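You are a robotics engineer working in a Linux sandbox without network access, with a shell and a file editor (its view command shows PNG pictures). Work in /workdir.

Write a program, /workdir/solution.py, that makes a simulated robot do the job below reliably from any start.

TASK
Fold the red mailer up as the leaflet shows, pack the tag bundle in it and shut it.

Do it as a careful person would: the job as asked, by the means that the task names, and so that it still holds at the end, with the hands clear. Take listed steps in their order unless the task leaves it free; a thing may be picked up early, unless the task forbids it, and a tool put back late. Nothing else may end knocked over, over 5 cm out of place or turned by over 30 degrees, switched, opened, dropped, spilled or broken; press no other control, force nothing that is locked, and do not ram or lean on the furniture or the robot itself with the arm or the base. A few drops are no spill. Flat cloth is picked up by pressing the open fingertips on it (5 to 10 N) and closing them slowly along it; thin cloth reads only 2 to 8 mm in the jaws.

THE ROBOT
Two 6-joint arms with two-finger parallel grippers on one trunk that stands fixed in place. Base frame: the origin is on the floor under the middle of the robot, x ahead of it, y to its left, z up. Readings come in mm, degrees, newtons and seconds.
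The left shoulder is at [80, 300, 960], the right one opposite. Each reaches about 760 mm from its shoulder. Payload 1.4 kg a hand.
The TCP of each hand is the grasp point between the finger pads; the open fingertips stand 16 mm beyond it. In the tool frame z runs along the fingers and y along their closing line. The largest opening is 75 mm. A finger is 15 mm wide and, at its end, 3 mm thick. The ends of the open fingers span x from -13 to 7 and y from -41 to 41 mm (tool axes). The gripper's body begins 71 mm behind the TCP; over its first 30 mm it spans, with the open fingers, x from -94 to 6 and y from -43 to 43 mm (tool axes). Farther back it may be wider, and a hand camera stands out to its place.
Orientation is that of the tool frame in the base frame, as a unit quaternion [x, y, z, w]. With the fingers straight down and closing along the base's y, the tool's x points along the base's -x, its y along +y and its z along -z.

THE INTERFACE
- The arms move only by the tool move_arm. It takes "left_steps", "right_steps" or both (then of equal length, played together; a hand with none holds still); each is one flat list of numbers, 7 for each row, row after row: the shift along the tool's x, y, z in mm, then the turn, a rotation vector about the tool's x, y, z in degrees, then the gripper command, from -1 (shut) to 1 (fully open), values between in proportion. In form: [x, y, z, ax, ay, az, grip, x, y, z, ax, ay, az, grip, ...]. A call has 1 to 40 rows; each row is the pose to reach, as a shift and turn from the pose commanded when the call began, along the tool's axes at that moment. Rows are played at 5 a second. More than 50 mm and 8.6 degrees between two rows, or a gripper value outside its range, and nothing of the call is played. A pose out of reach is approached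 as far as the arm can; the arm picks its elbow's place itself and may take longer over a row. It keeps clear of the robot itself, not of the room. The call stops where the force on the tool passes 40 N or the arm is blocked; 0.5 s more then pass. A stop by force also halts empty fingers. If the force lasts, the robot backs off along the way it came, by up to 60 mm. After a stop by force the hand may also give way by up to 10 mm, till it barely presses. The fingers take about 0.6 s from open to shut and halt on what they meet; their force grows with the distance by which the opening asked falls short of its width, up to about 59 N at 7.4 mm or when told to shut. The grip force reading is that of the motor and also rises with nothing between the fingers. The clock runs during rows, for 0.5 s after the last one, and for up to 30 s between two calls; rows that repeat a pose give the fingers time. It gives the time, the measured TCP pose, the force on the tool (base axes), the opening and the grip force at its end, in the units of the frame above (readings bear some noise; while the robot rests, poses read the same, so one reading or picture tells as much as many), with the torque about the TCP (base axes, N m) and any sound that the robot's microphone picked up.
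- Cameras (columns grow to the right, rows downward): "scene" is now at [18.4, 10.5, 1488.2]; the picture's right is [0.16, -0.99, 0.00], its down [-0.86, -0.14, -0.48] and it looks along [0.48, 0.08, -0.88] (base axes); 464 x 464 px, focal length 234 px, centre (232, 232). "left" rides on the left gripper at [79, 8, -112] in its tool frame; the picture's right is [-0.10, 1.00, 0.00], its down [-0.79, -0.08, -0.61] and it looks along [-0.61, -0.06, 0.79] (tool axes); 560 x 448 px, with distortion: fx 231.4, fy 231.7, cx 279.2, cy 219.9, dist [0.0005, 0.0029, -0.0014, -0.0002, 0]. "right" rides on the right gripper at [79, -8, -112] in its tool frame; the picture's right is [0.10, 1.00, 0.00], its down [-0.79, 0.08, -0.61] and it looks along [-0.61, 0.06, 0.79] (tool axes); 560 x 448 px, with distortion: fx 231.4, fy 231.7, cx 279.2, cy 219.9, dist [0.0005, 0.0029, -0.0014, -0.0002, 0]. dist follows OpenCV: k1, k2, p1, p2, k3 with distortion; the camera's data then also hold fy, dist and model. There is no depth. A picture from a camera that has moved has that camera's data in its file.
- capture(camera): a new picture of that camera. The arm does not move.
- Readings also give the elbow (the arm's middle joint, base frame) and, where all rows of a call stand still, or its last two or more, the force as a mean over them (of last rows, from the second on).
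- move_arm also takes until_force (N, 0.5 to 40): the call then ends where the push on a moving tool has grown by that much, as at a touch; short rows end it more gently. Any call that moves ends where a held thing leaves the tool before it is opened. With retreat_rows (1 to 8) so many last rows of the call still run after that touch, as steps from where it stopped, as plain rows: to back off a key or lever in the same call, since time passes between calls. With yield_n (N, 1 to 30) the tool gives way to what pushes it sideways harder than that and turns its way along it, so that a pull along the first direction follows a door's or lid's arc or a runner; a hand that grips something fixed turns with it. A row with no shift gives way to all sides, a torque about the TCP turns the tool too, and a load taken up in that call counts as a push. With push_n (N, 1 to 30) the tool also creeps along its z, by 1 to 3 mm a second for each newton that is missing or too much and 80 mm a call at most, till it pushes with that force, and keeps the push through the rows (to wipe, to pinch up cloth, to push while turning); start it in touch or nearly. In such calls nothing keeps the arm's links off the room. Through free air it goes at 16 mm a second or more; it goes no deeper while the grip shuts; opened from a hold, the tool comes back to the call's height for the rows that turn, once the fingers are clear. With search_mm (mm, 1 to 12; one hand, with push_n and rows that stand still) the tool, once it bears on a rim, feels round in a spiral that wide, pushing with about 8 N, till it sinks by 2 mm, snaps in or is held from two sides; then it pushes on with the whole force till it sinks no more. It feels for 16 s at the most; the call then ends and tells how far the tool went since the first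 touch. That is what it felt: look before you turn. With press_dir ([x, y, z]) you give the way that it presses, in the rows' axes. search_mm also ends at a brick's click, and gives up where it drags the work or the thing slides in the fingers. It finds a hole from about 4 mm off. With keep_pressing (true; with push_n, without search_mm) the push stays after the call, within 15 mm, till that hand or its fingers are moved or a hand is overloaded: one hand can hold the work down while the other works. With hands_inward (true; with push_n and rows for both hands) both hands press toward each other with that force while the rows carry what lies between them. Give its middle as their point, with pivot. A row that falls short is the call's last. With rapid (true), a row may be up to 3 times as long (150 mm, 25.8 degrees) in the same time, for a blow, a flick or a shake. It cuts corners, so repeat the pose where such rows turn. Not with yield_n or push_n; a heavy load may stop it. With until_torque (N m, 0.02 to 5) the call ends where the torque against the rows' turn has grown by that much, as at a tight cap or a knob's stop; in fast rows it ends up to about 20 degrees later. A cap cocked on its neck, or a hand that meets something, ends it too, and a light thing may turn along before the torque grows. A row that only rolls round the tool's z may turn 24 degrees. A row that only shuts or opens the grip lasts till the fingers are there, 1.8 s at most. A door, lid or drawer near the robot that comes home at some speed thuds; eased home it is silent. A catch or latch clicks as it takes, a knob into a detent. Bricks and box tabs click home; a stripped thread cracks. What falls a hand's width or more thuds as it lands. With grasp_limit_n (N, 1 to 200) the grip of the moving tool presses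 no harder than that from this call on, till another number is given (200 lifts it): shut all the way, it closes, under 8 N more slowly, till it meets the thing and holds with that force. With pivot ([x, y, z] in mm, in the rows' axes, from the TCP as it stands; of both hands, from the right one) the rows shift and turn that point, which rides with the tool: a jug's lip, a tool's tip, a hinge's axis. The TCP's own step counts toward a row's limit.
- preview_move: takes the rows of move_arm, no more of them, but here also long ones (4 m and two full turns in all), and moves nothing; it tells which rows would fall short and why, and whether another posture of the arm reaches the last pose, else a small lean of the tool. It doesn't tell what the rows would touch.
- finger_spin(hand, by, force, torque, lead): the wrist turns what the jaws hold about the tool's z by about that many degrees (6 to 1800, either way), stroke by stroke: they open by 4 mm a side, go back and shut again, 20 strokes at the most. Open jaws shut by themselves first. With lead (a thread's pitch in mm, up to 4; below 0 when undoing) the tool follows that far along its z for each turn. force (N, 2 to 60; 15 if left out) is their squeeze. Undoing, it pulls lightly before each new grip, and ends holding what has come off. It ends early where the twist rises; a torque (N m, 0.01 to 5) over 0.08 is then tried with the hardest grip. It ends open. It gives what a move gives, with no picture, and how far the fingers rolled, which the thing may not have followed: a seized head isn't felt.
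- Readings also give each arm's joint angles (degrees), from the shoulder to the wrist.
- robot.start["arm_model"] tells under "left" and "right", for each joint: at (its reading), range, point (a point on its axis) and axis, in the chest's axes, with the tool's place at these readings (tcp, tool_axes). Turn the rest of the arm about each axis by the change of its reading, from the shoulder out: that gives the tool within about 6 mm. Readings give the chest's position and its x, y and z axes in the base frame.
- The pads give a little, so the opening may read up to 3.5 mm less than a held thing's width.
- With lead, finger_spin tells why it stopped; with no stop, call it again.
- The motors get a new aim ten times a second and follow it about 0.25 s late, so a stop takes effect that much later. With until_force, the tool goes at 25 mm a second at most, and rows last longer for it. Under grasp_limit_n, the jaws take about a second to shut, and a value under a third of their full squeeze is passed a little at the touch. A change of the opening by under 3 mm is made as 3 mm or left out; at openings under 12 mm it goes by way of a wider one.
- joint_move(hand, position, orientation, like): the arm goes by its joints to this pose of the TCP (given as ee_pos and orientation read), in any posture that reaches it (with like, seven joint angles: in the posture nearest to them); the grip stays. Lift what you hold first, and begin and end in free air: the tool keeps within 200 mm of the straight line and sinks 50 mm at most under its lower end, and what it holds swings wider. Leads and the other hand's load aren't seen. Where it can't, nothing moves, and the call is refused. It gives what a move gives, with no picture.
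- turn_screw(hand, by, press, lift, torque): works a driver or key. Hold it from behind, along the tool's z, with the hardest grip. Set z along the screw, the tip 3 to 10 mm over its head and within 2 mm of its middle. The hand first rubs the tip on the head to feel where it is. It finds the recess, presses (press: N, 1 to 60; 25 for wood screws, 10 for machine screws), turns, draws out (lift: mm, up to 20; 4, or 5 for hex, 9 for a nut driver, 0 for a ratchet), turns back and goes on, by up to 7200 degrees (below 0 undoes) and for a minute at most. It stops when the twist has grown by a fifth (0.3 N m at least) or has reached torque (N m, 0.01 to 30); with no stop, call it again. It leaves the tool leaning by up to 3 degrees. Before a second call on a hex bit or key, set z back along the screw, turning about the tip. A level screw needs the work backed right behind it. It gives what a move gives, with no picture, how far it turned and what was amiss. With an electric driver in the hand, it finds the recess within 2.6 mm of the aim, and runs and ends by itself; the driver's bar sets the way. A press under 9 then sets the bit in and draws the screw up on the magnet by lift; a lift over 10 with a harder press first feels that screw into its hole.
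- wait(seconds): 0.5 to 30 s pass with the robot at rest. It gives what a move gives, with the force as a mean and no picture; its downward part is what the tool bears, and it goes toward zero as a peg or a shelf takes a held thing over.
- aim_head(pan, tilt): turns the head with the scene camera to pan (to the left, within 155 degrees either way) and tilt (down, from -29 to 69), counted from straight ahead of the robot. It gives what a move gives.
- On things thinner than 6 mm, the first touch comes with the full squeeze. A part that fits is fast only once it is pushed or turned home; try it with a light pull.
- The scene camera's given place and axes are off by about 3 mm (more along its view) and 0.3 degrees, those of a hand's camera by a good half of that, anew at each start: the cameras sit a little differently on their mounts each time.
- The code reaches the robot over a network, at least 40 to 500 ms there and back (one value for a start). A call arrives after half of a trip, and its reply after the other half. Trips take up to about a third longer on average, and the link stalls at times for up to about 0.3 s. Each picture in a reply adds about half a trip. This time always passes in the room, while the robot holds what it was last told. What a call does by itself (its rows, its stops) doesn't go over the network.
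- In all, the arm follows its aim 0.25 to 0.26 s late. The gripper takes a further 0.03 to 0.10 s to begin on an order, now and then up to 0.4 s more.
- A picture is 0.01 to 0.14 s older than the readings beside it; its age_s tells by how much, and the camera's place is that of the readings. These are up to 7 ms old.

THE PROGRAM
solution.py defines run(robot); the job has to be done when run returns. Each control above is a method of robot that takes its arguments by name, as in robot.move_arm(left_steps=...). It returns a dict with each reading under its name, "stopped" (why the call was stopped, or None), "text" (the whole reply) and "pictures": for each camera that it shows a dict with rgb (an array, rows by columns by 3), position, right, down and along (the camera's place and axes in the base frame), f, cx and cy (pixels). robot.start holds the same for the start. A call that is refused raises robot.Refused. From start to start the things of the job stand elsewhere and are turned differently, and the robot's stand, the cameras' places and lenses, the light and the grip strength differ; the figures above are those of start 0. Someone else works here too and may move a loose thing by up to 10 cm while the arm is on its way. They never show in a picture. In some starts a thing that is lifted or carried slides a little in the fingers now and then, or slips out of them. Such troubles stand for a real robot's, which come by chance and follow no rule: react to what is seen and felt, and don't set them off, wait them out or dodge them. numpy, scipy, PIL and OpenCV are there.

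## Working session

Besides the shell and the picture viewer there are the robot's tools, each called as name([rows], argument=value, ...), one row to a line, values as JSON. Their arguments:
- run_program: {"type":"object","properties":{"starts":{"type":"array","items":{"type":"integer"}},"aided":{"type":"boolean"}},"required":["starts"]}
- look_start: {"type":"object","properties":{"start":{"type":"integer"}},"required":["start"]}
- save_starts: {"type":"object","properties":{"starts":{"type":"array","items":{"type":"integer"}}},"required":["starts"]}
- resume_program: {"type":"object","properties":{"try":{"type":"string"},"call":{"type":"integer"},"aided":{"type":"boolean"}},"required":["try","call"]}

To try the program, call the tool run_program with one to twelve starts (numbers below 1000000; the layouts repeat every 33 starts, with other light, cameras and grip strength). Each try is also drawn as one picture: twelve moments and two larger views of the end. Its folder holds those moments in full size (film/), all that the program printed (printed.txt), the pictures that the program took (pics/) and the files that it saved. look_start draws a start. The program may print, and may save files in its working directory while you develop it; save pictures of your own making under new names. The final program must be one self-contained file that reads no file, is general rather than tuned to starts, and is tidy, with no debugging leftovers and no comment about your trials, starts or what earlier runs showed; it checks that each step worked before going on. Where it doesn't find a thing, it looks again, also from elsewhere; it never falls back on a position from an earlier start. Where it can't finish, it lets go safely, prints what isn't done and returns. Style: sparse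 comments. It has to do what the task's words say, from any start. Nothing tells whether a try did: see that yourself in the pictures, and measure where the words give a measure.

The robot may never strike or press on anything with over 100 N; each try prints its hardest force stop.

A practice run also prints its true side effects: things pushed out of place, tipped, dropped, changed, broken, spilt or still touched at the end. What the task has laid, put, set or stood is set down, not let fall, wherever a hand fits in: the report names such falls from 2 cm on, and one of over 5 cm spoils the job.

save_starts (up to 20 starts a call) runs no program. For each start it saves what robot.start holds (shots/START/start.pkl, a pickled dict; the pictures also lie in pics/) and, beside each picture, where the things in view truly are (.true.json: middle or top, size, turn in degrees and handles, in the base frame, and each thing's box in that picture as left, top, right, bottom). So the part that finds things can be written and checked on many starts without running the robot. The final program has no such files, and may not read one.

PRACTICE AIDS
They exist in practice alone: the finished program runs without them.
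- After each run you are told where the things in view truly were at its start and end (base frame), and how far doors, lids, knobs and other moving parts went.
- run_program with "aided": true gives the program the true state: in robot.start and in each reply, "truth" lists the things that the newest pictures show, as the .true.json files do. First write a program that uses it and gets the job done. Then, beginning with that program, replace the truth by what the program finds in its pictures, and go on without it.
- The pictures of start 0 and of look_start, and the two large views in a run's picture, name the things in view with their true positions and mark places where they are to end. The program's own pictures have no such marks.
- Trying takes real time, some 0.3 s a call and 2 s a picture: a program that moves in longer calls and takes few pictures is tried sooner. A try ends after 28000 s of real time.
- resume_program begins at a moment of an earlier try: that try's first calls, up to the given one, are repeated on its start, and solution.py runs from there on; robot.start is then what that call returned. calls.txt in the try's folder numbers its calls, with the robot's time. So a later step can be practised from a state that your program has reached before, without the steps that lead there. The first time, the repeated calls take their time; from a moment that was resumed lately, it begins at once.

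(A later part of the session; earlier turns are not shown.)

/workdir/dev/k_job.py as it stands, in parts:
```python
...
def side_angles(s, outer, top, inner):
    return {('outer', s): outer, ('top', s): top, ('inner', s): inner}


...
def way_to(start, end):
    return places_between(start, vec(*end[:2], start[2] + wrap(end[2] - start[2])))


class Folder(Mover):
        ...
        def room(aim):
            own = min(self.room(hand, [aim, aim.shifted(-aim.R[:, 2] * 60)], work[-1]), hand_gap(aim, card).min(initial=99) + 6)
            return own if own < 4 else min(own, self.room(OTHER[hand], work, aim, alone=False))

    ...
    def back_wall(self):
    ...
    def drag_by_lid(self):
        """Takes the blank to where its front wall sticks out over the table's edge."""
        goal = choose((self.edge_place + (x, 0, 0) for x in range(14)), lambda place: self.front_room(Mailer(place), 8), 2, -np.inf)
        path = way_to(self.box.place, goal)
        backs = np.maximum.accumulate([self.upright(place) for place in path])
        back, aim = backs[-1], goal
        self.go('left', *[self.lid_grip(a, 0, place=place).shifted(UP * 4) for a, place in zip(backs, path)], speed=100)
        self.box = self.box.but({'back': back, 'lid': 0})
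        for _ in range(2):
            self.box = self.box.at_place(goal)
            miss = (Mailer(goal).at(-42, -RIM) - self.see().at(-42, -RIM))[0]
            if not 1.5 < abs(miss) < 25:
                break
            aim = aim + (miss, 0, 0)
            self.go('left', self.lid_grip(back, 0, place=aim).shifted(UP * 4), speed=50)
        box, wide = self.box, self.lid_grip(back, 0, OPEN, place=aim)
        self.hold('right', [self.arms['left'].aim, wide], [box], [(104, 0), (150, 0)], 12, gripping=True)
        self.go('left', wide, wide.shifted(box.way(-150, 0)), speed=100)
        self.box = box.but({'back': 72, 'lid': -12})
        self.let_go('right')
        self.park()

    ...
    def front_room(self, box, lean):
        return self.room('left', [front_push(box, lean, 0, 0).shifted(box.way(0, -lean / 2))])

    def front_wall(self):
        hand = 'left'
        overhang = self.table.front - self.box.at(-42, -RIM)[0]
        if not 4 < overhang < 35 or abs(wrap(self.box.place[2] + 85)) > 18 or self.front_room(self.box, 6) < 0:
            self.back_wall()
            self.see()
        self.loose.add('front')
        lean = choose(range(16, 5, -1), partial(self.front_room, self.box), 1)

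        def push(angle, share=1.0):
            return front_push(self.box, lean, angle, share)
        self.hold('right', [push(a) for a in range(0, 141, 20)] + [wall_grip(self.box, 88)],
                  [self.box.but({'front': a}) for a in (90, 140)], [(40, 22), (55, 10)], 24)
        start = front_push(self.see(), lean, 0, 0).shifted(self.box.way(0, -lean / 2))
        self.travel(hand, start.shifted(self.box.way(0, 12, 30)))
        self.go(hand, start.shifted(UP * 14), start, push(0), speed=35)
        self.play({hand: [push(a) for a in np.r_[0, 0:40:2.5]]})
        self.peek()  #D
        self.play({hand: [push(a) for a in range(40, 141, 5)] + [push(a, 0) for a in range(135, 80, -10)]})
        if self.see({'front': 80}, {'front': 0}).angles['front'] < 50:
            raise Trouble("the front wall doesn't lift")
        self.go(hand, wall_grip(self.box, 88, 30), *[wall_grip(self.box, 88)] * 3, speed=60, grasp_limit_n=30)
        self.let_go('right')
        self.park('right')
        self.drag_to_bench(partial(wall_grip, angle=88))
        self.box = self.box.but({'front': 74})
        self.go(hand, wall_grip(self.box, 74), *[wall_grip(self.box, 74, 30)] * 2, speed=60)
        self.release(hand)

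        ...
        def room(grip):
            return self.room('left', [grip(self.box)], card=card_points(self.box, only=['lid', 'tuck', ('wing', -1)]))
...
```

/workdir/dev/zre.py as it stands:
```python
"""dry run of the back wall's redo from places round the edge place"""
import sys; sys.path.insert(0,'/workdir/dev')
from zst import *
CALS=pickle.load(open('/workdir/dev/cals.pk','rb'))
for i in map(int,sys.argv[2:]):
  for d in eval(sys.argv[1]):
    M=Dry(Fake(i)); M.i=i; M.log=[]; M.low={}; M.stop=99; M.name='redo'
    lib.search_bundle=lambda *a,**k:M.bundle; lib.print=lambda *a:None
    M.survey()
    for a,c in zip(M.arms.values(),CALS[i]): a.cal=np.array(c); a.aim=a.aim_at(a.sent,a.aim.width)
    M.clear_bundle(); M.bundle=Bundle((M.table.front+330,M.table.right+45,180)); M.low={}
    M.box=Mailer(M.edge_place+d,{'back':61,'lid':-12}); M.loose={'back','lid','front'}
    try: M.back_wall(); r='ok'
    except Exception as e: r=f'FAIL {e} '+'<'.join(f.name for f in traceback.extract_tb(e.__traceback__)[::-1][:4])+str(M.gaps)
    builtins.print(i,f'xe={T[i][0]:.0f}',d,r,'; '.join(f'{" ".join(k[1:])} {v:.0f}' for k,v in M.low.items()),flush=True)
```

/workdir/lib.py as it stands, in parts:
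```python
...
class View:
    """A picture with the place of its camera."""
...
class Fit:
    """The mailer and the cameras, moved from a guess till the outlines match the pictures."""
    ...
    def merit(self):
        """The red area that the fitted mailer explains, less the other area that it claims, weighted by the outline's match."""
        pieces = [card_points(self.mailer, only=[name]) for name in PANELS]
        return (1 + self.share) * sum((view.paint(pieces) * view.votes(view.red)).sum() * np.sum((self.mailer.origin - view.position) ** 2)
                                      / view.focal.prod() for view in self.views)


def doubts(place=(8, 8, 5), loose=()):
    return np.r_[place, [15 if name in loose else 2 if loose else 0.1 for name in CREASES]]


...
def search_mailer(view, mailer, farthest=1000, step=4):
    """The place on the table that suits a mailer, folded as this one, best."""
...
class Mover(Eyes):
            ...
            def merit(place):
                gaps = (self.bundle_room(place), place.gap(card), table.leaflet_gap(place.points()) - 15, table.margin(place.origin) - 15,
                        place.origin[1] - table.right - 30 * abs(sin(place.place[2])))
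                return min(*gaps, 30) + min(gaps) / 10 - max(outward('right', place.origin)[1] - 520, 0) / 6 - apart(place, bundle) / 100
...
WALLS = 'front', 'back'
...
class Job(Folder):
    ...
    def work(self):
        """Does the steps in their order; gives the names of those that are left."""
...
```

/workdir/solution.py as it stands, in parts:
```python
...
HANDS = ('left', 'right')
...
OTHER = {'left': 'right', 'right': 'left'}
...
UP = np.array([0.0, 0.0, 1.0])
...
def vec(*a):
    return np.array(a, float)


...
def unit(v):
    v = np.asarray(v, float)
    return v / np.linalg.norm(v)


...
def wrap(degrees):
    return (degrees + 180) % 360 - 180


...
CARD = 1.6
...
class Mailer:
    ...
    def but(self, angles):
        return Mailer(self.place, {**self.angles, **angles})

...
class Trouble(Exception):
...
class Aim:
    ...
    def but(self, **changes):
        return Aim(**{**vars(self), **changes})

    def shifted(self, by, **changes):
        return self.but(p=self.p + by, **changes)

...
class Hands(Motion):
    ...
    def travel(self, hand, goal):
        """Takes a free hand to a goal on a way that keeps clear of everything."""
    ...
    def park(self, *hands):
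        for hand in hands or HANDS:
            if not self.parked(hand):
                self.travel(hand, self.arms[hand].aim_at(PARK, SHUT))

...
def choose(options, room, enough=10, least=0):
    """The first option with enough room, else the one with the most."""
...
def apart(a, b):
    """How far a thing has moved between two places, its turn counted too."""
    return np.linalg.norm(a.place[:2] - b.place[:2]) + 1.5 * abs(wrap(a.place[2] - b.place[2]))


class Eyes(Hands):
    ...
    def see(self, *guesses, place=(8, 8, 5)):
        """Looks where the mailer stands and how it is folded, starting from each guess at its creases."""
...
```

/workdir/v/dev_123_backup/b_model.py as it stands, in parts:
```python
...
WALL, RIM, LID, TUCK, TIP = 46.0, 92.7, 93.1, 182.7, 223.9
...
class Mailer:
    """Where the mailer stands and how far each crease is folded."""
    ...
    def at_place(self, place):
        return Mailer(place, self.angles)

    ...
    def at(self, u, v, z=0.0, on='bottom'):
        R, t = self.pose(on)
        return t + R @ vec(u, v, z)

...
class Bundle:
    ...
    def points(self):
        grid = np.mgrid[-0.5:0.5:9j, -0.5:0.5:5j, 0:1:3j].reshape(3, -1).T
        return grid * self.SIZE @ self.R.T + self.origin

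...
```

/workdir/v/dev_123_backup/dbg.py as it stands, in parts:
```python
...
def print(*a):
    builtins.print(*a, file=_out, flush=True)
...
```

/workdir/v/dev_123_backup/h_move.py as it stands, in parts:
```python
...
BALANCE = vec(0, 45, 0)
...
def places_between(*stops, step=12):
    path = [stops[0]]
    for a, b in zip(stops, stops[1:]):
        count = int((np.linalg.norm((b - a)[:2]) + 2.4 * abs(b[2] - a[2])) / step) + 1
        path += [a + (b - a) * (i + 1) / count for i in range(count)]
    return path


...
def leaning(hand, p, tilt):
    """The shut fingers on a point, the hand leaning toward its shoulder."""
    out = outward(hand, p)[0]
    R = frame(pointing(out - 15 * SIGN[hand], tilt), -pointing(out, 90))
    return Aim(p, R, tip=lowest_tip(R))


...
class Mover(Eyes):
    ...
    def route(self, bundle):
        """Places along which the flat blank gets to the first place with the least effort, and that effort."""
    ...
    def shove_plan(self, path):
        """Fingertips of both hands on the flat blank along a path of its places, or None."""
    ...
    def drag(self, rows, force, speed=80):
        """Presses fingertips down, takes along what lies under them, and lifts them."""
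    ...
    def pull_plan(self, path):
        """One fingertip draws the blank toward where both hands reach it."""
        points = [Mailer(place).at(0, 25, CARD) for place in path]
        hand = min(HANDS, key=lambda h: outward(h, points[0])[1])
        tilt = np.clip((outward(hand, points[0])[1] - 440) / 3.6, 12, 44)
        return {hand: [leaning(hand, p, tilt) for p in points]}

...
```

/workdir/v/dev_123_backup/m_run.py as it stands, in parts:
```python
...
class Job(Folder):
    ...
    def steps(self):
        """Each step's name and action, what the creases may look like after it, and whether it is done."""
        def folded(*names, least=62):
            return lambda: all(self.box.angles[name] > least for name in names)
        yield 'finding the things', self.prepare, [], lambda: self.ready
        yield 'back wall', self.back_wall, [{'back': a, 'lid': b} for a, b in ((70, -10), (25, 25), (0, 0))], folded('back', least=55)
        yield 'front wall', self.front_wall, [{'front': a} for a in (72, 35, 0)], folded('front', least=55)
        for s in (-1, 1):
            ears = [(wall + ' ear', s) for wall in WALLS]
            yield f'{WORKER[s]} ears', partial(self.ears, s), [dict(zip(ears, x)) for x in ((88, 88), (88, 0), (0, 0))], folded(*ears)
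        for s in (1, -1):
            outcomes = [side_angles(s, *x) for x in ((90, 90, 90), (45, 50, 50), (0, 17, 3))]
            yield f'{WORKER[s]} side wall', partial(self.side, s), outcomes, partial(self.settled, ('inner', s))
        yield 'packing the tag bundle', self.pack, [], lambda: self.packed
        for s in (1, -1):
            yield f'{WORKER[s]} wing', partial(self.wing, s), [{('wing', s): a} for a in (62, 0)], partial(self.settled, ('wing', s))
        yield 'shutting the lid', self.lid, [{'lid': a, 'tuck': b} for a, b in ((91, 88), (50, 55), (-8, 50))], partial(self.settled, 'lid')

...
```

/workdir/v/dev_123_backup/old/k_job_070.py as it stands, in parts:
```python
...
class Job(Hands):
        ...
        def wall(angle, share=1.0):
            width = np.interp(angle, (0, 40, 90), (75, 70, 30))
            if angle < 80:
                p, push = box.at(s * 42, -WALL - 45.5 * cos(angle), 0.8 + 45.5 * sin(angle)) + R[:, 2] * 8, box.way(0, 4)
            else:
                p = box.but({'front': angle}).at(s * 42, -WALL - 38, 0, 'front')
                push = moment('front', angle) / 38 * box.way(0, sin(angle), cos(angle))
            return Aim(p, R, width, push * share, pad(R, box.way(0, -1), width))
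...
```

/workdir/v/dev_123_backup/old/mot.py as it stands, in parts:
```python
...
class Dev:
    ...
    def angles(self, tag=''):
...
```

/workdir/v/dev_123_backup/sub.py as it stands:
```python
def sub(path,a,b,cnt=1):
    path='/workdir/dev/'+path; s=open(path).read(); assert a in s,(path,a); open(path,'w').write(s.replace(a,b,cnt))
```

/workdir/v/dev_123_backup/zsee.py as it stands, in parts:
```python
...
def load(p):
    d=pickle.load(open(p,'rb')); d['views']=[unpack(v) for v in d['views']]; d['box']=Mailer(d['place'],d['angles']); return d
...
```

View /workdir/v/a.png

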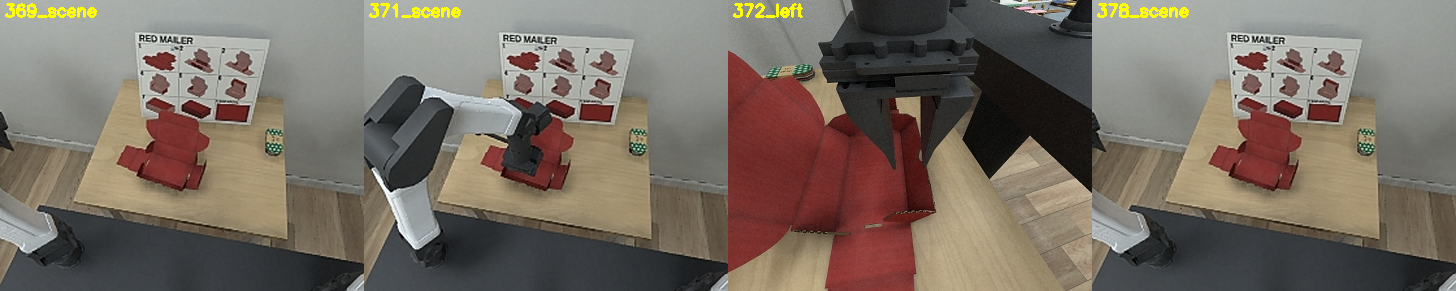

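```bash
cd /workdir && sed -n 1,162p dev/h_move.py; sed -n 169,215p dev/h_move.py
```

```text
# ---------------------------------------------------------------- moving the blank and the bundle about

SPOTS = [vec(u, v, CARD) for u, v in ((-104, 0), (104, 0), (0, 138), (0, 0), (0, -66), (-155, 0), (155, 0), (0, 203), (-55, 0), (55, 0))]
BLANK = card_points(Mailer((0, 0, 0)))[::2] - TABLE * UP
CORNERS = np.vstack([(outline + np.roll(outline, k, axis=0)) / 2 for outline in OUTLINES.values() for k in (0, 1)])
BALANCE = vec(0, 45, 0)
CELLS, CELL, HOME = (28, 24, 48), vec(12, 20, 7.5), (5, 10, 0)  # a grid of the blank's places; HOME is the first place's cell
FACES = [vec(u, v, 0) for u, v in ((1, 0), (0, 1), (-1, 0), (0, -1))]
GRIP_STYLES = [(tilt, turn, flip) for tilt in (0, 10, 20, 30, 40) for turn in (0, 180) for flip in (1, -1)]


def blank_points(places, points=BLANK):
    """Points of the flat blank at each of some places."""
    (x, y, turn), (u, v, z) = np.transpose(places)[..., None], points.T
    return np.stack(np.broadcast_arrays(x + u * cos(turn) - v * sin(turn), y + u * sin(turn) + v * cos(turn), z + TABLE), axis=-1)


def places_between(*stops, step=12):
    path = [stops[0]]
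    for a, b in zip(stops, stops[1:]):
        count = int((np.linalg.norm((b - a)[:2]) + 2.4 * abs(b[2] - a[2])) / step) + 1
        path += [a + (b - a) * (i + 1) / count for i in range(count)]
    return path


def outward(hand, p):
    """The bearing and distance of a point from a shoulder."""
    x, y = (p - shoulder(hand))[:2]
    return np.degrees(np.arctan2(y, x)), np.hypot(x, y)


def leaning(hand, p, tilt):
    """The shut fingers on a point, the hand leaning toward its shoulder."""
    out = outward(hand, p)[0]
    R = frame(pointing(out - 15 * SIGN[hand], tilt), -pointing(out, 90))
    return Aim(p, R, tip=lowest_tip(R))


def bundle_grip(bundle, style, lift=0.0, width=OPEN):
    tilt, turn, flip = style
    R = bundle.R @ spin([0, 0, turn]) @ frame(vec(-sin(tilt), 0, -cos(tilt)), vec(flip, 0, 0))
    return Aim(bundle.origin + UP * (7 + lift) + R[:, 2] * (8, 8, 0), R, width, tip=lowest_tip(R) * (1, 0, 1))


class Mover(Eyes):
    @property
    def first_place(self):
        """Where the left hand reaches the tip of the flat lid."""
        return vec(max(380, self.table.front + 52), 110, 0)

    @property
    def edge_place(self):
        """Where the front wall sticks out over the table's edge."""
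        return vec(self.table.front + 79, 100, -80) if self.table.front < 345 else vec(self.table.front + 73, 100, -90)

    @property
    def bench_place(self):
        return vec(max(410, self.table.front + 54), max(75, self.table.right + 220), -90)

    def blank_room(self, places, bundle):
        points = blank_points(places, CORNERS)
        return np.min([self.table.leaflet_gap(points), points[..., 0].min(1) - 130,
                       self.table.margin(blank_points(places, BALANCE[None])[:, 0]) - 25,
                       np.full(len(places), 99) if bundle is None else bundle.gap(points)], axis=0)

    def route(self, bundle):
        """Places along which the flat blank gets to the first place with the least effort, and that effort."""
        cells, start = np.indices(CELLS).reshape(3, -1).T, self.box.place
        places = self.first_place + (cells - HOME) * CELL
        x, _, turn = places.T
        toll = 1 + np.maximum(18 - self.blank_room(places, bundle), 0) ** 2 / 16 + np.maximum(x - 500, 0) / 60
        # flaps that droop beyond the table's edge catch on it as they come back, so turning near it costs more too
        depth = np.clip([(OUTLINES[name][:, :2] @ [cos(turn), -sin(turn)]).max(0) + x - self.table.front for name in CREASES], -15, 15)

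        def number(cell):
            return np.ravel_multi_index(np.transpose(cell), CELLS, ('clip', 'clip', 'wrap'))
        moves = np.mgrid[-1:2, -1:2, -1:2].reshape(3, -1).T
        ends = [number(cells + move) for move in moves]
        costs = [np.linalg.norm(move * CELL * (1, 1, 2.4)) * toll[end] + abs(move[2]) * np.maximum(self.table.front + 110 - x, 0) / 2
                 + 8 * np.maximum(depth[:, end] - depth, 0).sum(0) for move, end in zip(moves, ends)]
        graph = csr_matrix((np.ravel(costs), (np.ravel(ends), np.tile(number(cells), len(moves)))))
        effort, onward = dijkstra(graph, indices=number(HOME), return_predecessors=True)
        way = [number(np.round((start - self.first_place) / CELL).astype(int) + HOME)]
        while onward[way[-1]] >= 0:
            way.append(onward[way[-1]])
        stops = np.array([start, *places[way[3:-2:3] + way[-1:]]])
        stops[:, 2] = np.unwrap(stops[:, 2], period=360)
        return list(stops), effort[way[0]]

    def shove_plan(self, path):
        """Fingertips of both hands on the flat blank along a path of its places, or None."""
        checked = [Mailer(path[i]) for i in np.linspace(0, len(path) - 1, 5).astype(int)]
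        things = None if self.bundle is None else self.bundle.points()
        middle, best = self.box.at(*BALANCE), (2, None)
        for spots in ((a, b) for a in SPOTS for b in SPOTS if np.linalg.norm(a - b) > 145):
            points = np.array([[blank.at(*spot) for spot in spots] for blank in checked])
            far = [max(outward(hand, p[k])[1] for p in points) for k, hand in enumerate(HANDS)]
            if max(far) > 640 or (points[:, 0, 1] - points[:, 1, 1]).min() < 22 or self.table.margin(points).min() < 12:
                continue
            # should one finger slip, the other must not draw the blank off the table
            if self.table.margin(middle + points - points[0]).min() < min(self.table.margin(middle) - 8, 20):
                continue
            tilts = [np.clip((d - 440) / 3.6, 12, 44) for d in far]
            aims = [[leaning(hand, p[k], tilts[k]) for k, hand in enumerate(HANDS)] for p in points]
            best = max(best, (min(min(self.room('left', [a], b, things), self.room('right', [b], a, things)) for a, b in aims),
                              (spots, tilts)), key=lambda x: x[0])
            if best[0] > 12:
                break
        if best[1]:
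            return {hand: [leaning(hand, Mailer(place).at(*spot), tilt) for place in path]
                    for hand, spot, tilt in zip(HANDS, *best[1])}

    def drag(self, rows, force, speed=80):
        """Presses fingertips down, takes along what lies under them, and lifts them."""
        self.together({h: [r[0].shifted(UP * 3), r[0].but(push=-UP * 4), r[0].but(push=-UP * force)] for h, r in rows.items()}, 50)
        pulls = {}
        for hand, aims in rows.items():
            ways = np.gradient([a.p for a in aims], axis=0)
            ways /= np.linalg.norm(ways, axis=1, keepdims=True) + 0.5
            drawn = [a.but(push=force * (0.55 * way - UP)) for a, way in zip(aims, ways)]
            pulls[hand] = drawn + [drawn[-1], aims[-1].but(push=-force * UP)]
        self.together(pulls, speed)
        self.together({hand: [aims[-1], aims[-1].shifted(UP * 30)] for hand, aims in rows.items()}, 60)

    def bring_blank(self):
        """Shoves and turns the flat blank to the first place."""
        caught = False
        for _ in range(20):
            blank = self.box
            miss = self.first_place - blank.place
            if np.abs(miss[:2]).max() < 15 and abs(wrap(miss[2])) < 7:
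                return self.park()
            *stops, end = self.route(self.bundle)[0]
            past = end - stops[-1]
            path = places_between(*stops, end + np.clip(past / 2, (-4, -4, -8), (4, 4, 8)))
            plans = (self.shove_plan(path[:count]) for count in dict.fromkeys(min(n, len(path)) for n in (16, 12, 9, 6, 3)))
            rows = next(filter(None, plans), None)
            if rows is None:
                path = places_between(blank.place, blank.place + np.clip(miss, (-45, -90, 0), (45, 90, 0)))
                rows = self.pull_plan(path)
            for hand in HANDS:
                if hand not in rows or self.room(OTHER[hand], [rows.get(OTHER[hand], rows[hand])[0]], alone=False) < 10:
                    self.park(hand)
            for hand, aims in rows.items():
                self.travel(hand, aims[0].shifted(UP * 30))
            if apart(self.see(), blank) < 8:
                self.drag({hand: aims[:-1:3] + aims[-1:] if caught else aims for hand, aims in rows.items()}, 14, 240 if caught else 80)
                self.box = planned = blank.at_place(path[max(map(len, rows.values())) - 1])
                caught = apart(self.see(place=(15, 15, 12)), planned) > 0.6 * apart(blank, planned) > 25
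        raise Trouble("the flat mailer doesn't go to its place")

    def pull_plan(self, path):
        """One fingertip draws the blank toward where both hands reach it."""
        points = [Mailer(place).at(0, 25, CARD) for place in path]
        hand = min(HANDS, key=lambda h: outward(h, points[0])[1])
        tilt = np.clip((outward(hand, points[0])[1] - 440) / 3.6, 12, 44)
        return {hand: [leaning(hand, p, tilt) for p in points]}

    def bundle_room(self, bundle):
        """How far a bundle stays from where the mailer is going to be worked on."""
    def clear_bundle(self):
        """Puts the bundle aside if it lies in the way of the folding."""
        for _ in range(4):
            bundle = self.bundle or self.find_bundle()
            table, card, most = self.table, card_points(self.box), self.route(None)[1] + 250
            if (bundle.gap(card) > 3 and self.bundle_room(bundle) > 8 and self.route(bundle)[1] < most
                    and outward('right', bundle.origin)[1] < 625):
                return self.park()

            def merit(place):
                gaps = (self.bundle_room(place), place.gap(card), table.leaflet_gap(place.points()) - 15, table.margin(place.origin) - 15,
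                        place.origin[1] - table.right - 30 * abs(sin(place.place[2])))
                return min(*gaps, 30) + min(gaps) / 10 - max(outward('right', place.origin)[1] - 520, 0) / 6 - apart(place, bundle) / 100
            places = [Bundle((x, y, turn)) for x in np.arange(table.front + 60, table.front + 400, 25)
                      for y in table.right + vec(42, 65, 90) for turn in (0, 25, 55, 90)]
            places = sorted(places, key=merit, reverse=True)[:14]
            places = [place for place in places[:8] if self.route(place)[1] < most] + places
            there = np.linalg.norm(places[0].origin - bundle.origin) < 15
            if there and merit(places[0]) < merit(bundle) + 4:
                return self.park()
            if not any(self.carry_bundle(place) for place in places):
                if there:
                    return self.park()
                self.drag_bundle(places[0].origin)
            self.park()
            self.see()
            self.find_bundle()

    def in_box(self, bundle):
        u, v, _ = self.box.local(bundle.origin)
        return self.box.angles['outer', 1] > 80 and abs(u) < SIDE and abs(v) < WALL

    def way_over_table(self, goal):
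        """Places and heights that take the bundle, low over the table, to its goal or to the side of the box."""
        start, stops = self.bundle.place, [goal.place]
        if self.in_box(self.bundle):
            return [(self.bundle, 6)]
        if self.in_box(goal):
            u, v, _ = self.box.local(self.bundle.origin)
            stops = [vec(*self.box.at(u, v)[:2], bundle.place[2])
                     for u, v, bundle in ((max(u, 195), v, self.bundle), (195, -8, goal), (168, -8, goal))]
        places = [Bundle(place) for place in places_between(start, *stops, step=35)]
        walls = card_points(self.box)
        walls = walls[np.abs(walls[:, 2] - TABLE - 25) < 18]
        low = 12 if not len(walls) or min(place.gap(walls) for place in places[1:]) > 6 else 56
        return [(place, low) for place in places]
```

```bash
cd /workdir && grep -n "def raised_points" -A6 dev/*.py | head -12; grep -n "def card_points" -A8 dev/b_model.py; python3 - <<'EOF'
import sys; sys.path.insert(0,'/workdir/dev')
from sub import sub
sub('h_move.py', '''        """Fingertips of both hands on the flat blank along a path of its places, or None."""
        checked = [Mailer(path[i]) for i in np.linspace(0, len(path) - 1, 5).astype(int)]
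        things = None if self.bundle is None else self.bundle.points()
        middle, best = self.box.at(*BALANCE), (2, None)
        for spots in ((a, b) for a in SPOTS for b in SPOTS if np.linalg.norm(a - b) > 145):
''', '''        """Fingertips of both hands on flat panels of the blank along a path of its places, or None."""
        checked = [self.box.at_place(path[i]) for i in np.linspace(0, len(path) - 1, 5).astype(int)]
        things, flat = None if self.bundle is None else self.bundle.points(), SPOTS
        if self.box.angles['back'] > 20:
            things, flat = np.vstack([things, *map(raised_points, checked[::2])]), [spot for spot in SPOTS if spot[1] == 0]
        middle, best = self.box.at(*BALANCE), (2, None)
        for spots in ((a, b) for a in flat for b in flat if np.linalg.norm(a - b) > 145):
''')
sub('h_move.py', '''    def bring_blank(self):
        """Shoves and turns the flat blank to the first place."""
        caught = False
        for _ in range(20):
            blank = self.box
            miss = self.first_place - blank.place
            if np.abs(miss[:2]).max() < 15 and abs(wrap(miss[2])) < 7:
                return self.park()
            *stops, end = self.route(self.bundle)[0]
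            past = end - stops[-1]
            path = places_between(*stops, end + np.clip(past / 2, (-4, -4, -8), (4, 4, 8)))
            plans = (self.shove_plan(path[:count]) for count in dict.fromkeys(min(n, len(path)) for n in (16, 12, 9, 6, 3)))
            rows = next(filter(None, plans), None)
            if rows is None:
                path = places_between(blank.place, blank.place + np.clip(miss, (-45, -90, 0), (45, 90, 0)))
                rows = self.pull_plan(path)
            for hand in HANDS:
                if hand not in rows or self.room(OTHER[hand], [rows.get(OTHER[hand], rows[hand])[0]], alone=False) < 10:
                    self.park(hand)
            for hand, aims in rows.items():
                self.travel(hand, aims[0].shifted(UP * 30))
            if apart(self.see(), blank) < 8:
                self.drag({hand: aims[:-1:3] + aims[-1:] if caught else aims for hand, aims in rows.items()}, 14, 240 if caught else 80)
                self.box = planned = blank.at_place(path[max(map(len, rows.values())) - 1])
                caught = apart(self.see(place=(15, 15, 12)), planned) > 0.6 * apart(blank, planned) > 25
        raise Trouble("the flat mailer doesn't go to its place")
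''', '''    def shove(self, path, briskly=False):
        """Moves the blank along as much of a path as the hands can in one go; whether it has caught on something."""
        blank = self.box
        plans = (self.shove_plan(path[:count]) for count in dict.fromkeys(min(n, len(path)) for n in (16, 12, 9, 6, 3)))
        rows = next(filter(None, plans), None)
        if rows is None:
            path = places_between(blank.place, blank.place + np.clip(path[-1] - blank.place, (-45, -90, 0), (45, 90, 0)))
            rows = self.pull_plan(path)
        for hand in HANDS:
            if hand not in rows or self.room(OTHER[hand], [rows.get(OTHER[hand], rows[hand])[0]], alone=False) < 10:
                self.park(hand)
        for hand, aims in rows.items():
            self.travel(hand, aims[0].shifted(UP * 30))
        if apart(self.see(), blank) > 8:
            return briskly
        self.drag({hand: aims[:-1:3] + aims[-1:] if briskly else aims for hand, aims in rows.items()}, 14, 240 if briskly else 80)
        self.box = planned = blank.at_place(path[max(map(len, rows.values())) - 1])
        return apart(self.see(place=(15, 15, 12)), planned) > 0.6 * apart(blank, planned) > 25

    def bring_blank(self):
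        """Shoves and turns the flat blank to the first place."""
        caught = False
        for _ in range(20):
            miss = self.first_place - self.box.place
            if np.abs(miss[:2]).max() < 15 and abs(wrap(miss[2])) < 7:
                return self.park()
            *stops, end = self.route(self.bundle)[0]
            past = np.clip((end - stops[-1]) / 2, (-4, -4, -8), (4, 4, 8))
            caught = self.shove(places_between(*stops, end + past), caught)
        raise Trouble("the flat mailer doesn't go to its place")
''')
sub('k_job.py', '''        goal = choose((self.edge_place + (x, 0, 0) for x in range(14)), lambda place: self.front_room(Mailer(place), 8), 2, -np.inf)
        path''', '''        goal = self.overhang_place()
        path''')
sub('k_job.py', '''    def front_wall(self):
        hand = 'left'
        overhang = self.table.front - self.box.at(-42, -RIM)[0]
        if not 4 < overhang < 35 or abs(wrap(self.box.place[2] + 85)) > 18 or self.front_room(self.box, 6) < 0:
            self.back_wall()
            self.see()
''', '''    def overhang_place(self):
        return choose((self.edge_place + (x, 0, 0) for x in range(14)), lambda place: self.front_room(Mailer(place), 8), 2, -np.inf)

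    def bring_to_edge(self):
        """Shoves the blank, if need be, to where a finger gets below the edge of its front wall."""
        for _ in range(8):
            overhang = self.table.front - self.box.at(-42, -RIM)[0]
            if 4 < overhang < 35 and abs(wrap(self.box.place[2] + 85)) < 18 and self.front_room(self.box, 6) > 0:
                return self.park()
            self.shove(way_to(self.box.place, self.overhang_place()))
        raise Trouble("the front wall doesn't stick out over the table's edge")

    def front_wall(self):
        hand = 'left'
        self.bring_to_edge()
''')
sub('m_run.py', '''        for s in (1, -1):
            outcomes = [side_angles(s, *x) for x in ((90, 90, 90), (45, 50, 50), (0, 17, 3))]
''', '''        for s, walls in ((1, {'front': 58, 'back': 52}), (-1, {})):
            outcomes = [side_angles(s, 90, 90, 90)] + [{**side_angles(s, *x), **walls} for x in ((45, 45, 45), (25, 35, 15), (0, 17, 3))]
''')
EOF
sed -i 's/M.back_wall(); r=.ok./M.bring_to_edge(); r="ok "+" ".join(M.log)/; s/M.low={}$/M.low={}; M.log=[]/' dev/zre.py
./mk.sh dev/x1.py; cp v/final_123.py solution.py; export OMP_NUM_THREADS=1; timeout 550 python3 dev/zre.py "[(18,2,-2),(80,0,0),(20,-80,10),(30,70,-25)]" 24 0 3 7 23 30
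```

```text
dev/b_model.py:104:def raised_points(box):
dev/b_model.py-105-    points = card_points(box, ['bottom'])
dev/b_model.py-106-    return points[points[:, 2] > TABLE + 4]
dev/b_model.py-107-
dev/b_model.py-108-
dev/b_model.py-109-class Bundle:
dev/b_model.py-110-    SIZE = vec(105, 55, 22)
100:def card_points(box, skip=(), only=PANELS):
101-    return np.vstack([GRIDS[name] @ box.pose(name)[0].T + box.pose(name)[1] for name in only if name not in skip])
102-
103-
104-def raised_points(box):
105-    points = card_points(box, ['bottom'])
106-    return points[points[:, 2] > TABLE + 4]
107-
108-
24 xe=221 (18, 2, -2) ok . drag l bodyH 3
24 xe=221 (80, 0, 0) ok . . . drag l bodyH -3; drag l links 3; drag r links 3
24 xe=221 (20, -80, 10) ok . drag l bodyH 3
24 xe=221 (30, 70, -25) ok . . . drag l bodyH -11
0 xe=222 (18, 2, -2) ok . drag l bodyH -11
0 xe=222 (80, 0, 0) ok . . . drag l bodyH -2
0 xe=222 (20, -80, 10) ok . 
0 xe=222 (30, 70, -25) ok . . . drag l bodyH -11
3 xe=269 (18, 2, -2) ok . 
3 xe=269 (80, 0, 0) ok . . . 
3 xe=269 (20, -80, 10) ok . 
3 xe=269 (30, 70, -25) ok . 
7 xe=317 (18, 2, -2) ok . . 
7 xe=317 (80, 0, 0) ok . . . 
7 xe=317 (20, -80, 10) ok . 
7 xe=317 (30, 70, -25) ok . 
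23 xe=370 (18, 2, -2) ok . . 
23 xe=370 (80, 0, 0) ok . . . 
23 xe=370 (20, -80, 10) ok  
23 xe=370 (30, 70, -25) ok . 
30 xe=419 (18, 2, -2) ok . 
30 xe=419 (80, 0, 0) ok . 
30 xe=419 (20, -80, 10) ok  
30 xe=419 (30, 70, -25) ok . 
```

```bash
cd /workdir && cat > dev/zlid.py <<'EOF'
import sys,json,glob; sys.path.insert(0,'/workdir')
from lib import *
from PIL import Image
def view(run,n):
    f=f'runs/{run}/pics/{n}'; j=json.load(open(f+'.json')); j['rgb']=np.array(Image.open(f+'.png').convert('RGB')); return View(j)
R='125_start2532'
ears={(w+' ear',s):90 for w in WALLS for s in(-1,1)}
base={**ears,'back':90,'front':90,'lid':10,**side_angles(1,90,90,90)}
walls={'front':58,'back':52}
G=[side_angles(1,90,90,90)]+[side_angles(1,*x) for x in((45,50,50),(0,17,3))]+[{**side_angles(1,*x),**walls} for x in ((45, 45, 45), (25, 35, 15), (0, 17, 3))]
for n,place in (('369_scene',(410,110,-92)),('423_scene',(400,150,-100))):
    v=view(R,n)
    for g in G:
        f=Fit([v],Mailer(place,{**base,**g}),doubts((8,8,5),set(base)))
        if f.share<0.55: f=max(f,Fit([v],Mailer(search_mailer(v,f.mailer,600).place,{**base,**g}),doubts((8,8,5),set(base))),key=Fit.merit)
        print(n,f.mailer.place.round(),round(f.share,2),round(f.merit()),[round(f.mailer.angles[k]) for k in base if k not in ears])
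EOF
python3 dev/zlid.py
```

```text
369_scene [ 390.  133. -102.] 0.59 71086 [43, 90, 25, 80, 90, 90]
369_scene [ 390.  131. -101.] 0.74 80982 [43, 90, 26, 36, 49, 63]
369_scene [ 391.  130. -101.] 0.68 78588 [43, 90, 27, 42, 22, 20]
369_scene [ 398.  129. -100.] 0.88 86820 [48, 53, 23, 28, 59, 51]
369_scene [ 398.  129. -100.] 0.83 85087 [48, 53, 23, 29, 55, 17]
369_scene [ 399.  129. -100.] 0.75 75371 [48, 52, 23, 22, 17, 3]
423_scene [ 384.  191. -116.] 0.43 50051 [46, 90, 41, 90, 90, 90]
423_scene [ 383.  186. -108.] 0.7 73285 [34, 90, 31, 18, 59, 70]
423_scene [ 384.  187. -108.] 0.64 70741 [32, 90, 34, 31, 21, 18]
423_scene [ 395.  185. -111.] 0.93 86380 [46, 53, 25, 10, 69, 91]
423_scene [ 395.  182. -110.] 0.86 83129 [47, 52, 25, 14, 57, 15]
423_scene [ 395.  182. -110.] 0.81 74321 [47, 53, 25, 9, 17, 3]
```

```bash
cd /workdir && python3 - <<'EOF'
import sys; sys.path.insert(0,'/workdir/dev')
from sub import sub
sub('m_run.py', "for x in ((45, 45, 45), (25, 35, 15), (0, 17, 3))]", "for x in ((45, 50, 50), (0, 17, 3))]")
EOF
grep -c "^ [0-9]* side " runs/{08[5-9],09,1}*/out.txt | grep -v ":0"; grep -h "^ [0-9]* side " runs/{09,1}*/out.txt | cut -c1-170; echo; sed -n '118,152p' runs/125_start2532/calls.txt | awk '{printf "%s:%s:%s ", $1,$2,substr($4,1,4)}'; cat dev/x1.py dev/x2.py mk.sh; ./mk.sh dev/x1.py runs/126_start2532/state2.pk
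```

```text
runs/115_start28/out.txt:1
runs/119_start951/out.txt:3
 282 side slr [414.  79. -89.] e[1.1 1.1 0. ] 0.92/484 lid=-11? Lo=89 Lt=51/82 Li=60/97 Lfe=87 Lbe=87
 412 side slr [ 389.  130. -101.] e[ 2.  -1.6 -0.2] 0.89/294 front=87 back=77 lid=-17 Lfe=99/108 Lbe=93 Ro=12 Rt=61 Ri=15 Rfe=82/76 Rbe=85
 441 side slr [ 389.  129. -102.] e[ 1.9 -2.  -0.5] 0.65/260 front=86 back=71 lid=-17? Lfe=99/95 Lbe=88 Ro=18 Rt=79/67 Ri=61/20 Rfe=94/87 Rbe=86
 470 side slr [ 385.  131. -103.] e[ 1.9 -0.6 -0.3] 0.77/277 front=93 back=88/58 lid=-28? Lt=0/6 Lfe=99/107 Lbe=86 Ro=17 Rt=50/67 Ri=45/26 Rfe=96/88 Rbe=84/90

118:221.9:move 119:222.0:capt 120:222.2:capt 121:222.3:capt 122:223.8:move 123:225.3:move 124:228.1:move 125:230.1:move 126:234.2:move 127:237.7:move 128:237.8:capt 129:242.2:move 130:242.3:capt 131:242.4:capt 132:243.8:move 133:246.1:move 134:246.2:capt 135:246.3:capt 136:250.6:move 137:252.9:move 138:257.2:move 139:263.2:move 140:263.4:capt 141:263.5:capt 142:263.7:capt 143:266.3:move 144:269.4:move 145:273.5:move 146:277.4:move 147:277.4:capt 148:281.9:move 149:282.0:capt 150:282.2:capt 151:284.8:move 152:289.3:move USE_TRUTH=False; ONCE=False; PEEK=False
USE_TRUTH=False; ONCE=False; PEEK=False
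import re
def main(M,S):
    box0=M.box; out=[]
    def steps(h,aims):
        arm=M.arms[h]; p0,R0=fk(h,arm.sent)[:2]; n=[]
        for a in aims:
            p,R=fk(h,arm.joints(a)[0])[:2]; n+=map(float,[*(R0.T@(p-p0)),*rotvec(R0.T@R),np.clip(a.width/37.5-1,-1,1)])
        return n
    first=True
    for s in (1,-1):
      for x,y,yaw,tilt,lean,utilt,z in [(408,76,-90,54,-20,28,19),(408,76,-90,54,-20,28,2),(408,76,-90,58,-20,28,19),(408,76,-90,48,-20,28,19),(408,76,-90,54,-14,28,19),(408,76,-90,54,-20,36,19),(408,76,-90,54,-20,20,19),
            (408,50,-90,54,-20,28,19),(408,100,-90,54,-20,28,19),(440,76,-90,54,-20,28,19),(408,76,-83,54,-20,28,19),(408,76,-97,54,-20,28,19),(470,76,-90,54,-20,28,19)]:
        M.box=box0.at_place((x,y,yaw)); hw,hh=WORKER[s],WORKER[-s]
        held=M.ear_press(-s,(91,91),(26,27),14).but(R=M.skis(-s,tilt))
        R=M.box.R@spin([0,s*lean,0])@spin([utilt,0,0])@frame(-UP,(0,-1,0)); gap=27
        a=Aim(M.box.at(s*62,-6,z),R,gap,tip=pad(R,M.box.way(-s,0),gap)+(5,0,0))
        offs=np.arange(26,-46,-2); aims=[a.shifted(M.box.way(s*o,0)) for o in offs]
        A=M.swing(hw,aims[0].shifted(M.box.way(s*60,0))); B=M.swing(hh,held)
        A=[A[len(A)//3],A[2*len(A)//3],A[-1]]+aims; B=[B[len(B)//3],B[2*len(B)//3],B[-1]]+[held]*len(aims)
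        r=S.robot.preview_move(**{hw+'_steps':steps(hw,A),hh+'_steps':steps(hh,B)})
        if first: print(r['text'][:700]); first=False
        m=re.search(r'row (\d+)[^;]*?meet the other',r['text'])
        if not m: print(s,x,y,yaw,tilt,lean,utilt,z,'none',r['text'][:200]); continue
        k=int(m.group(1))-1; q={hw:M.arms[hw].joints(A[k])[0],hh:M.arms[hh].joints(held)[0]}
        g=cdist(arm_balls(hh,q[hh]),arm_balls(hw,q[hw]))-BALLS[:,4:]-BALLS[:,4]; g[7:,7:]=np.inf
        idx=np.argsort(g.ravel())[:3]
        print(s,x,y,yaw,tilt,lean,utilt,z,'slack',-offs[max(k-3,0)],[(int(i//len(BALLS)),int(i%len(BALLS)),round(float(g.ravel()[i]),1)) for i in idx]); out.append(q)
    pickle.dump(out,open('guard.pk','wb'))
#!/bin/bash
# mk.sh X.py [state.pk]
cd /workdir; cat dev/[a-m]_*.py > lib.py; cat lib.py dev/dbg.py > solution.py
if [ -n "$2" ]; then echo "STATE='$(base64 -w0 $2)'" >> solution.py; fi
cat "$1" >> solution.py; python3 -m py_compile solution.py
```

```bash
cd /workdir && cat > dev/x4.py <<'EOF'
USE_TRUTH=False; ONCE=False; PEEK=False; STOP=5
def main(M,S):
    M.loose|={'front'}; M.see()
    print('left:',M.work())
EOF
./mk.sh dev/x4.py runs/126_start2532/state2.pk
```

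```text
(no output)
```

resume_program(try="125_start2532", call=147, aided=true)

```text
start 2532: the program ran to its end; ended at 526 s after 161 calls; force stops 0; side effects: none; picture: runs/128_start2532/film.png
truly, at the start (base frame, mm): red mailer middle [335.0, 23.0, 741.0], turned -57.0 degrees; tag bundle middle [492.0, -140.0, 751.0], turned -151.0 degrees; red mailer inside top [339.0, 25.0, 742.0], turned -57.0 degrees; red mailer left back ear middle [338.0, 142.0, 741.0], turned to 0.0 degrees (shut 90.0, open 0.0); red mailer left outer wall middle [278.0, 110.0, 741.0], turned to -0.0 degrees (shut 90.0, open 0.0); red mailer left wall top middle [263.0, 131.0, 741.0], turned to -0.0 degrees (shut 90.0, open 0.0); red mailer left inner wall middle [250.0, 152.0, 741.0], turned to -0.0 degrees (shut 90.0, open 0.0); red mailer back wall middle [393.0, 61.0, 741.0], turned to -0.0 degrees (shut 90.0, open 0.0); red mailer left front ear middle [225.0, 67.0, 741.0], turned to -0.0 degrees (shut 90.0, open 0.0); red mailer left lid wing middle [402.0, 174.0, 741.0], turned to 0.0 degrees (shut 90.0, open 0.0); red mailer lid middle [450.0, 99.0, 741.0], turned to -0.0 degrees (shut 90.0, open 0.0); red mailer front wall middle [278.0, -15.0, 741.0], turned to 0.0 degrees (shut 90.0, open 0.0); red mailer right back ear middle [446.0, -22.0, 741.0], turned to 0.0 degrees (shut 90.0, open 0.0); red mailer tuck flap middle [505.0, 135.0, 741.0], turned to -0.0 degrees (shut 90.0, open 0.0); red mailer right outer wall middle [393.0, -64.0, 741.0], turned to -0.0 degrees (shut 90.0, open 0.0); red mailer right lid wing middle [501.0, 25.0, 741.0], turned to 0.0 degrees (shut 90.0, open 0.0)
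truly, at the end (base frame, mm): red mailer middle [409.0, 75.0, 741.0], turned -89.0 degrees; tag bundle middle [556.0, -227.0, 751.0], turned 179.0 degrees; red mailer inside top [413.0, 75.0, 742.0], turned -89.0 degrees; red mailer left inner wall middle [408.0, 231.0, 742.0], turned to 0.0 degrees (shut 90.0, open 0.0); red mailer left lid wing middle [468.0, 165.0, 832.0], turned to 0.0 degrees (shut 90.0, open 0.0); red mailer left front ear middle [381.0, 153.0, 764.0], turned to 91.4 degrees (shut 90.0, open 0.0); red mailer left outer wall middle [408.0, 180.0, 741.0], turned to 0.9 degrees (shut 90.0, open 0.0); red mailer left back ear middle [435.0, 154.0, 763.0], turned to 88.3 degrees (shut 90.0, open 0.0)
truly, parts that move: red mailer left back ear turns from 90 (shut) to 0 (open) degrees: 0 at the start, -2 to 92.6 on the way, 88.3 at the end; red mailer left outer wall turns from 90 (shut) to 0 (open) degrees: -0 at the start, -0 to 1 on the way, 0.9 at the end; red mailer left wall top turns from 90 (shut) to 0 (open) degrees: -0 at the start, -0 to -0 on the way, 0 at the end; red mailer left inner wall turns from 90 (shut) to 0 (open) degrees: -0 at the start, -0 to -0 on the way, 0 at the end; red mailer back wall turns from 90 (shut) to 0 (open) degrees: -0 at the start, -0 to 138.8 on the way, 89.3 at the end; red mailer left front ear turns from 90 (shut) to 0 (open) degrees: -0 at the start, -1.4 to 95.1 on the way, 91.4 at the end; red mailer left lid wing turns from 90 (shut) to 0 (open) degrees: 0 at the start, 0 to 0.1 on the way, 0 at the end; red mailer lid turns from 90 (shut) to 0 (open) degrees: -0 at the start, -42.8 to 22.4 on the way, -15.9 at the end
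```

```bash
cd /workdir && cp v/final_123.py solution.py; grep -v "alongs\|raise_walls\| ears \| hold " runs/128*/out.txt | cut -c1-170
```

```text
 130 main s [322. 101. -82.] e[-0.6 -0.4 -0.1] 0.97/312 front=1? back=62? lid=-14
== 2 front wall call 130 t=277 cpu=1
 135 shove slr [321. 101. -82.] e[-0.5 -0.6  0.1] 0.87/455 front=8 back=61 lid=-15?
 141 shove slr [321. 101. -82.] e[ 0.3 -0.1  0.1] 0.86/451 front=8 back=61 lid=-16
 146 shove slr [321. 101. -82.] e[0.2 0.4 0.2] 0.88/455 front=8 back=61 lid=-16
 152 shove slr [321. 100. -82.] e[ 0.2 -0.4  0.1] 0.87/453 front=8 back=61 lid=-15
 157 shove slr [321. 101. -82.] e[0.2 0.  0.1] 0.88/453 front=8 back=61 lid=-16
 163 shove slr [320. 101. -81.] e[0.4 0.2 0.1] 0.87/449 front=8 back=61 lid=-12
 172 front_wall sr [319. 101. -81.] e[-1.   0.1  0. ] 0.96/380 front=9 back=60 lid=-13
 179 front_wall slr [322. 102. -84.] e[-0.6  0.7 -0.5] 0.92/428 front=77 back=61 lid=-14
 187 attempt s [410.  75. -90.] e[-0.2 -0.2 -0.1] 0.89/318 front=75? back=61? lid=-19?
 212 attempt s [411.  75. -90.] e[ 0.  -0.5 -0. ] 0.88/288 front=54? back=49? lid=-11? Lfe=90 Lbe=89
 237 attempt s [412.  75. -90.] e[-0.2 -0.1 -0.2] 0.86/299 front=57? back=47? lid=-11? Lfe=91 Lbe=89 Rfe=94? Rbe=89?
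== 5 right side wall call 237 t=452 cpu=7
    slant 28 17
 270 lift_side slr [413.  74. -90.] e[ 1.1 -0.5 -0.2] 0.89/526 front=87 back=91 lid=-16 Lfe=90 Lbe=93 Ro=-1 Rt=8 Ri=1 Rfe=95 Rbe=87
 277 lift_side slr [413.  74. -90.] e[ 0.9 -0.6 -0.1] 0.88/515 front=87 back=92 lid=-16 Lfe=90/94 Lbe=92 Ro=-1 Rt=22 Ri=2 Rfe=93 Rbe=99/89
   ! 284 ['heard: click']
 290 attempt s [414.  74. -89.] e[ 0.4 -0.6 -0.1] 0.93/327 lid=-15? Lfe=90 Lbe=88
left: []
== end call 290 t=526 cpu=10
```

```bash
cd /workdir && export OMP_NUM_THREADS=1; nproc; (timeout 280 python3 dev/mc.py r 100 130 > v/mc_old_a.txt 2>&1 & timeout 280 python3 dev/mc.py r 130 160 > v/mc_old_b.txt 2>&1; wait)
python3 - <<'EOF'
import sys; sys.path.insert(0,'/workdir/dev')
from sub import sub
sub('k_job.py', '''        for _ in range(8):
            overhang = self.table.front - self.box.at(-42, -RIM)[0]
            if 4 < overhang < 35 and abs(wrap(self.box.place[2] + 85)) < 18 and self.front_room(self.box, 6) > 0:
                return self.park()
            self.shove(way_to(self.box.place, self.overhang_place()))
''', '''        lag = 0
        for _ in range(8):
            overhang = self.table.front - self.box.at(-42, -RIM)[0]
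            if 4 < overhang < 35 and abs(wrap(self.box.place[2] + 85)) < 18 and self.front_room(self.box, 6) > 0:
                return self.park()
            path = way_to(self.box.place, self.overhang_place() + (lag, 0, 0))
            self.shove(path)
            lag = np.clip(path[-1][0] - self.box.place[0], -8, 8)
''')
sub('h_move.py', '''            aims = [[leaning(hand, p[k], tilts[k]) for k, hand in enumerate(HANDS)] for p in points]
''', '''            aims = [[leaning(hand, p[k], tilts[k]) for k, hand in enumerate(HANDS)] for p in points]
            if raised:
                aims.append([aim.but(push=8 * unit(way)) for aim, way in zip(aims[-1], points[-1] - points[0] + UP / 100)])
''')
sub('h_move.py', '''        things, flat = None if self.bundle is None else self.bundle.points(), SPOTS
        if self.box.angles['back'] > 20:
            things, flat = np.vstack([things, *map(raised_points, checked[::2])]), [spot for spot in SPOTS if spot[1] == 0]
''', '''        things, flat, raised = None if self.bundle is None else self.bundle.points(), SPOTS, self.box.angles['back'] > 20
        if raised:
            things, flat = np.vstack([things, *map(raised_points, checked[::2])]), SIDE_SPOTS
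''')
sub('h_move.py', '''BLANK = card_points''', '''SIDE_SPOTS = [vec(u, v, CARD) for v in (0, 28) for u in (-104, 104, -155, 155)]
BLANK = card_points''')
EOF
./mk.sh dev/x1.py; cp v/final_123.py solution.py; timeout 280 python3 dev/zre.py "[(18,2,-2),(80,0,0),(20,-80,10),(30,70,-25),(-8,0,0)]" 24 0 4 27 30; grep -c OK v/mc_old_?.txt
```

```text
1
24 xe=221 (18, 2, -2) ok . drag l bodyH 0
24 xe=221 (80, 0, 0) ok . . z2 . 
24 xe=221 (20, -80, 10) ok . 
24 xe=221 (30, 70, -25) ok . 
24 xe=221 (-8, 0, 0) ok . drag l bodyH 4
0 xe=222 (18, 2, -2) ok . drag l bodyH 3
0 xe=222 (80, 0, 0) ok . z2 
0 xe=222 (20, -80, 10) ok . 
0 xe=222 (30, 70, -25) ok . 
0 xe=222 (-8, 0, 0) ok . 
4 xe=220 (18, 2, -2) ok . drag l bodyH 1
4 xe=220 (80, 0, 0) ok . . . drag l bodyH 2
4 xe=220 (20, -80, 10) ok . 
4 xe=220 (30, 70, -25) ok . 
4 xe=220 (-8, 0, 0) ok . drag l bodyH 2
27 xe=219 (18, 2, -2) FAIL the front wall doesn't stick out over the table's edge bring_to_edge<<module>[ 59.2 110.2  83.9 123.8  68.8 148.4 107.5  99.  236.3] 
27 xe=219 (80, 0, 0) FAIL the front wall doesn't stick out over the table's edge bring_to_edge<<module>[ 59.2 110.2  83.9 123.8  68.8 148.4 107.5  99.  236.3] 
27 xe=219 (20, -80, 10) FAIL the front wall doesn't stick out over the table's edge bring_to_edge<<module>[ 59.2 110.2  83.9 123.8  68.8 148.4 107.5  99.  236.3] 
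27 xe=219 (30, 70, -25) ok . 
27 xe=219 (-8, 0, 0) FAIL the front wall doesn't stick out over the table's edge bring_to_edge<<module>[ 59.2 110.2  83.9 123.8  68.8 148.4 107.5  99.  236.3] 
30 xe=419 (18, 2, -2) ok . 
30 xe=419 (80, 0, 0) ok . 
30 xe=419 (20, -80, 10) ok  
30 xe=419 (30, 70, -25) ok . 
30 xe=419 (-8, 0, 0) ok  
v/mc_old_a.txt:23
v/mc_old_b.txt:22
```

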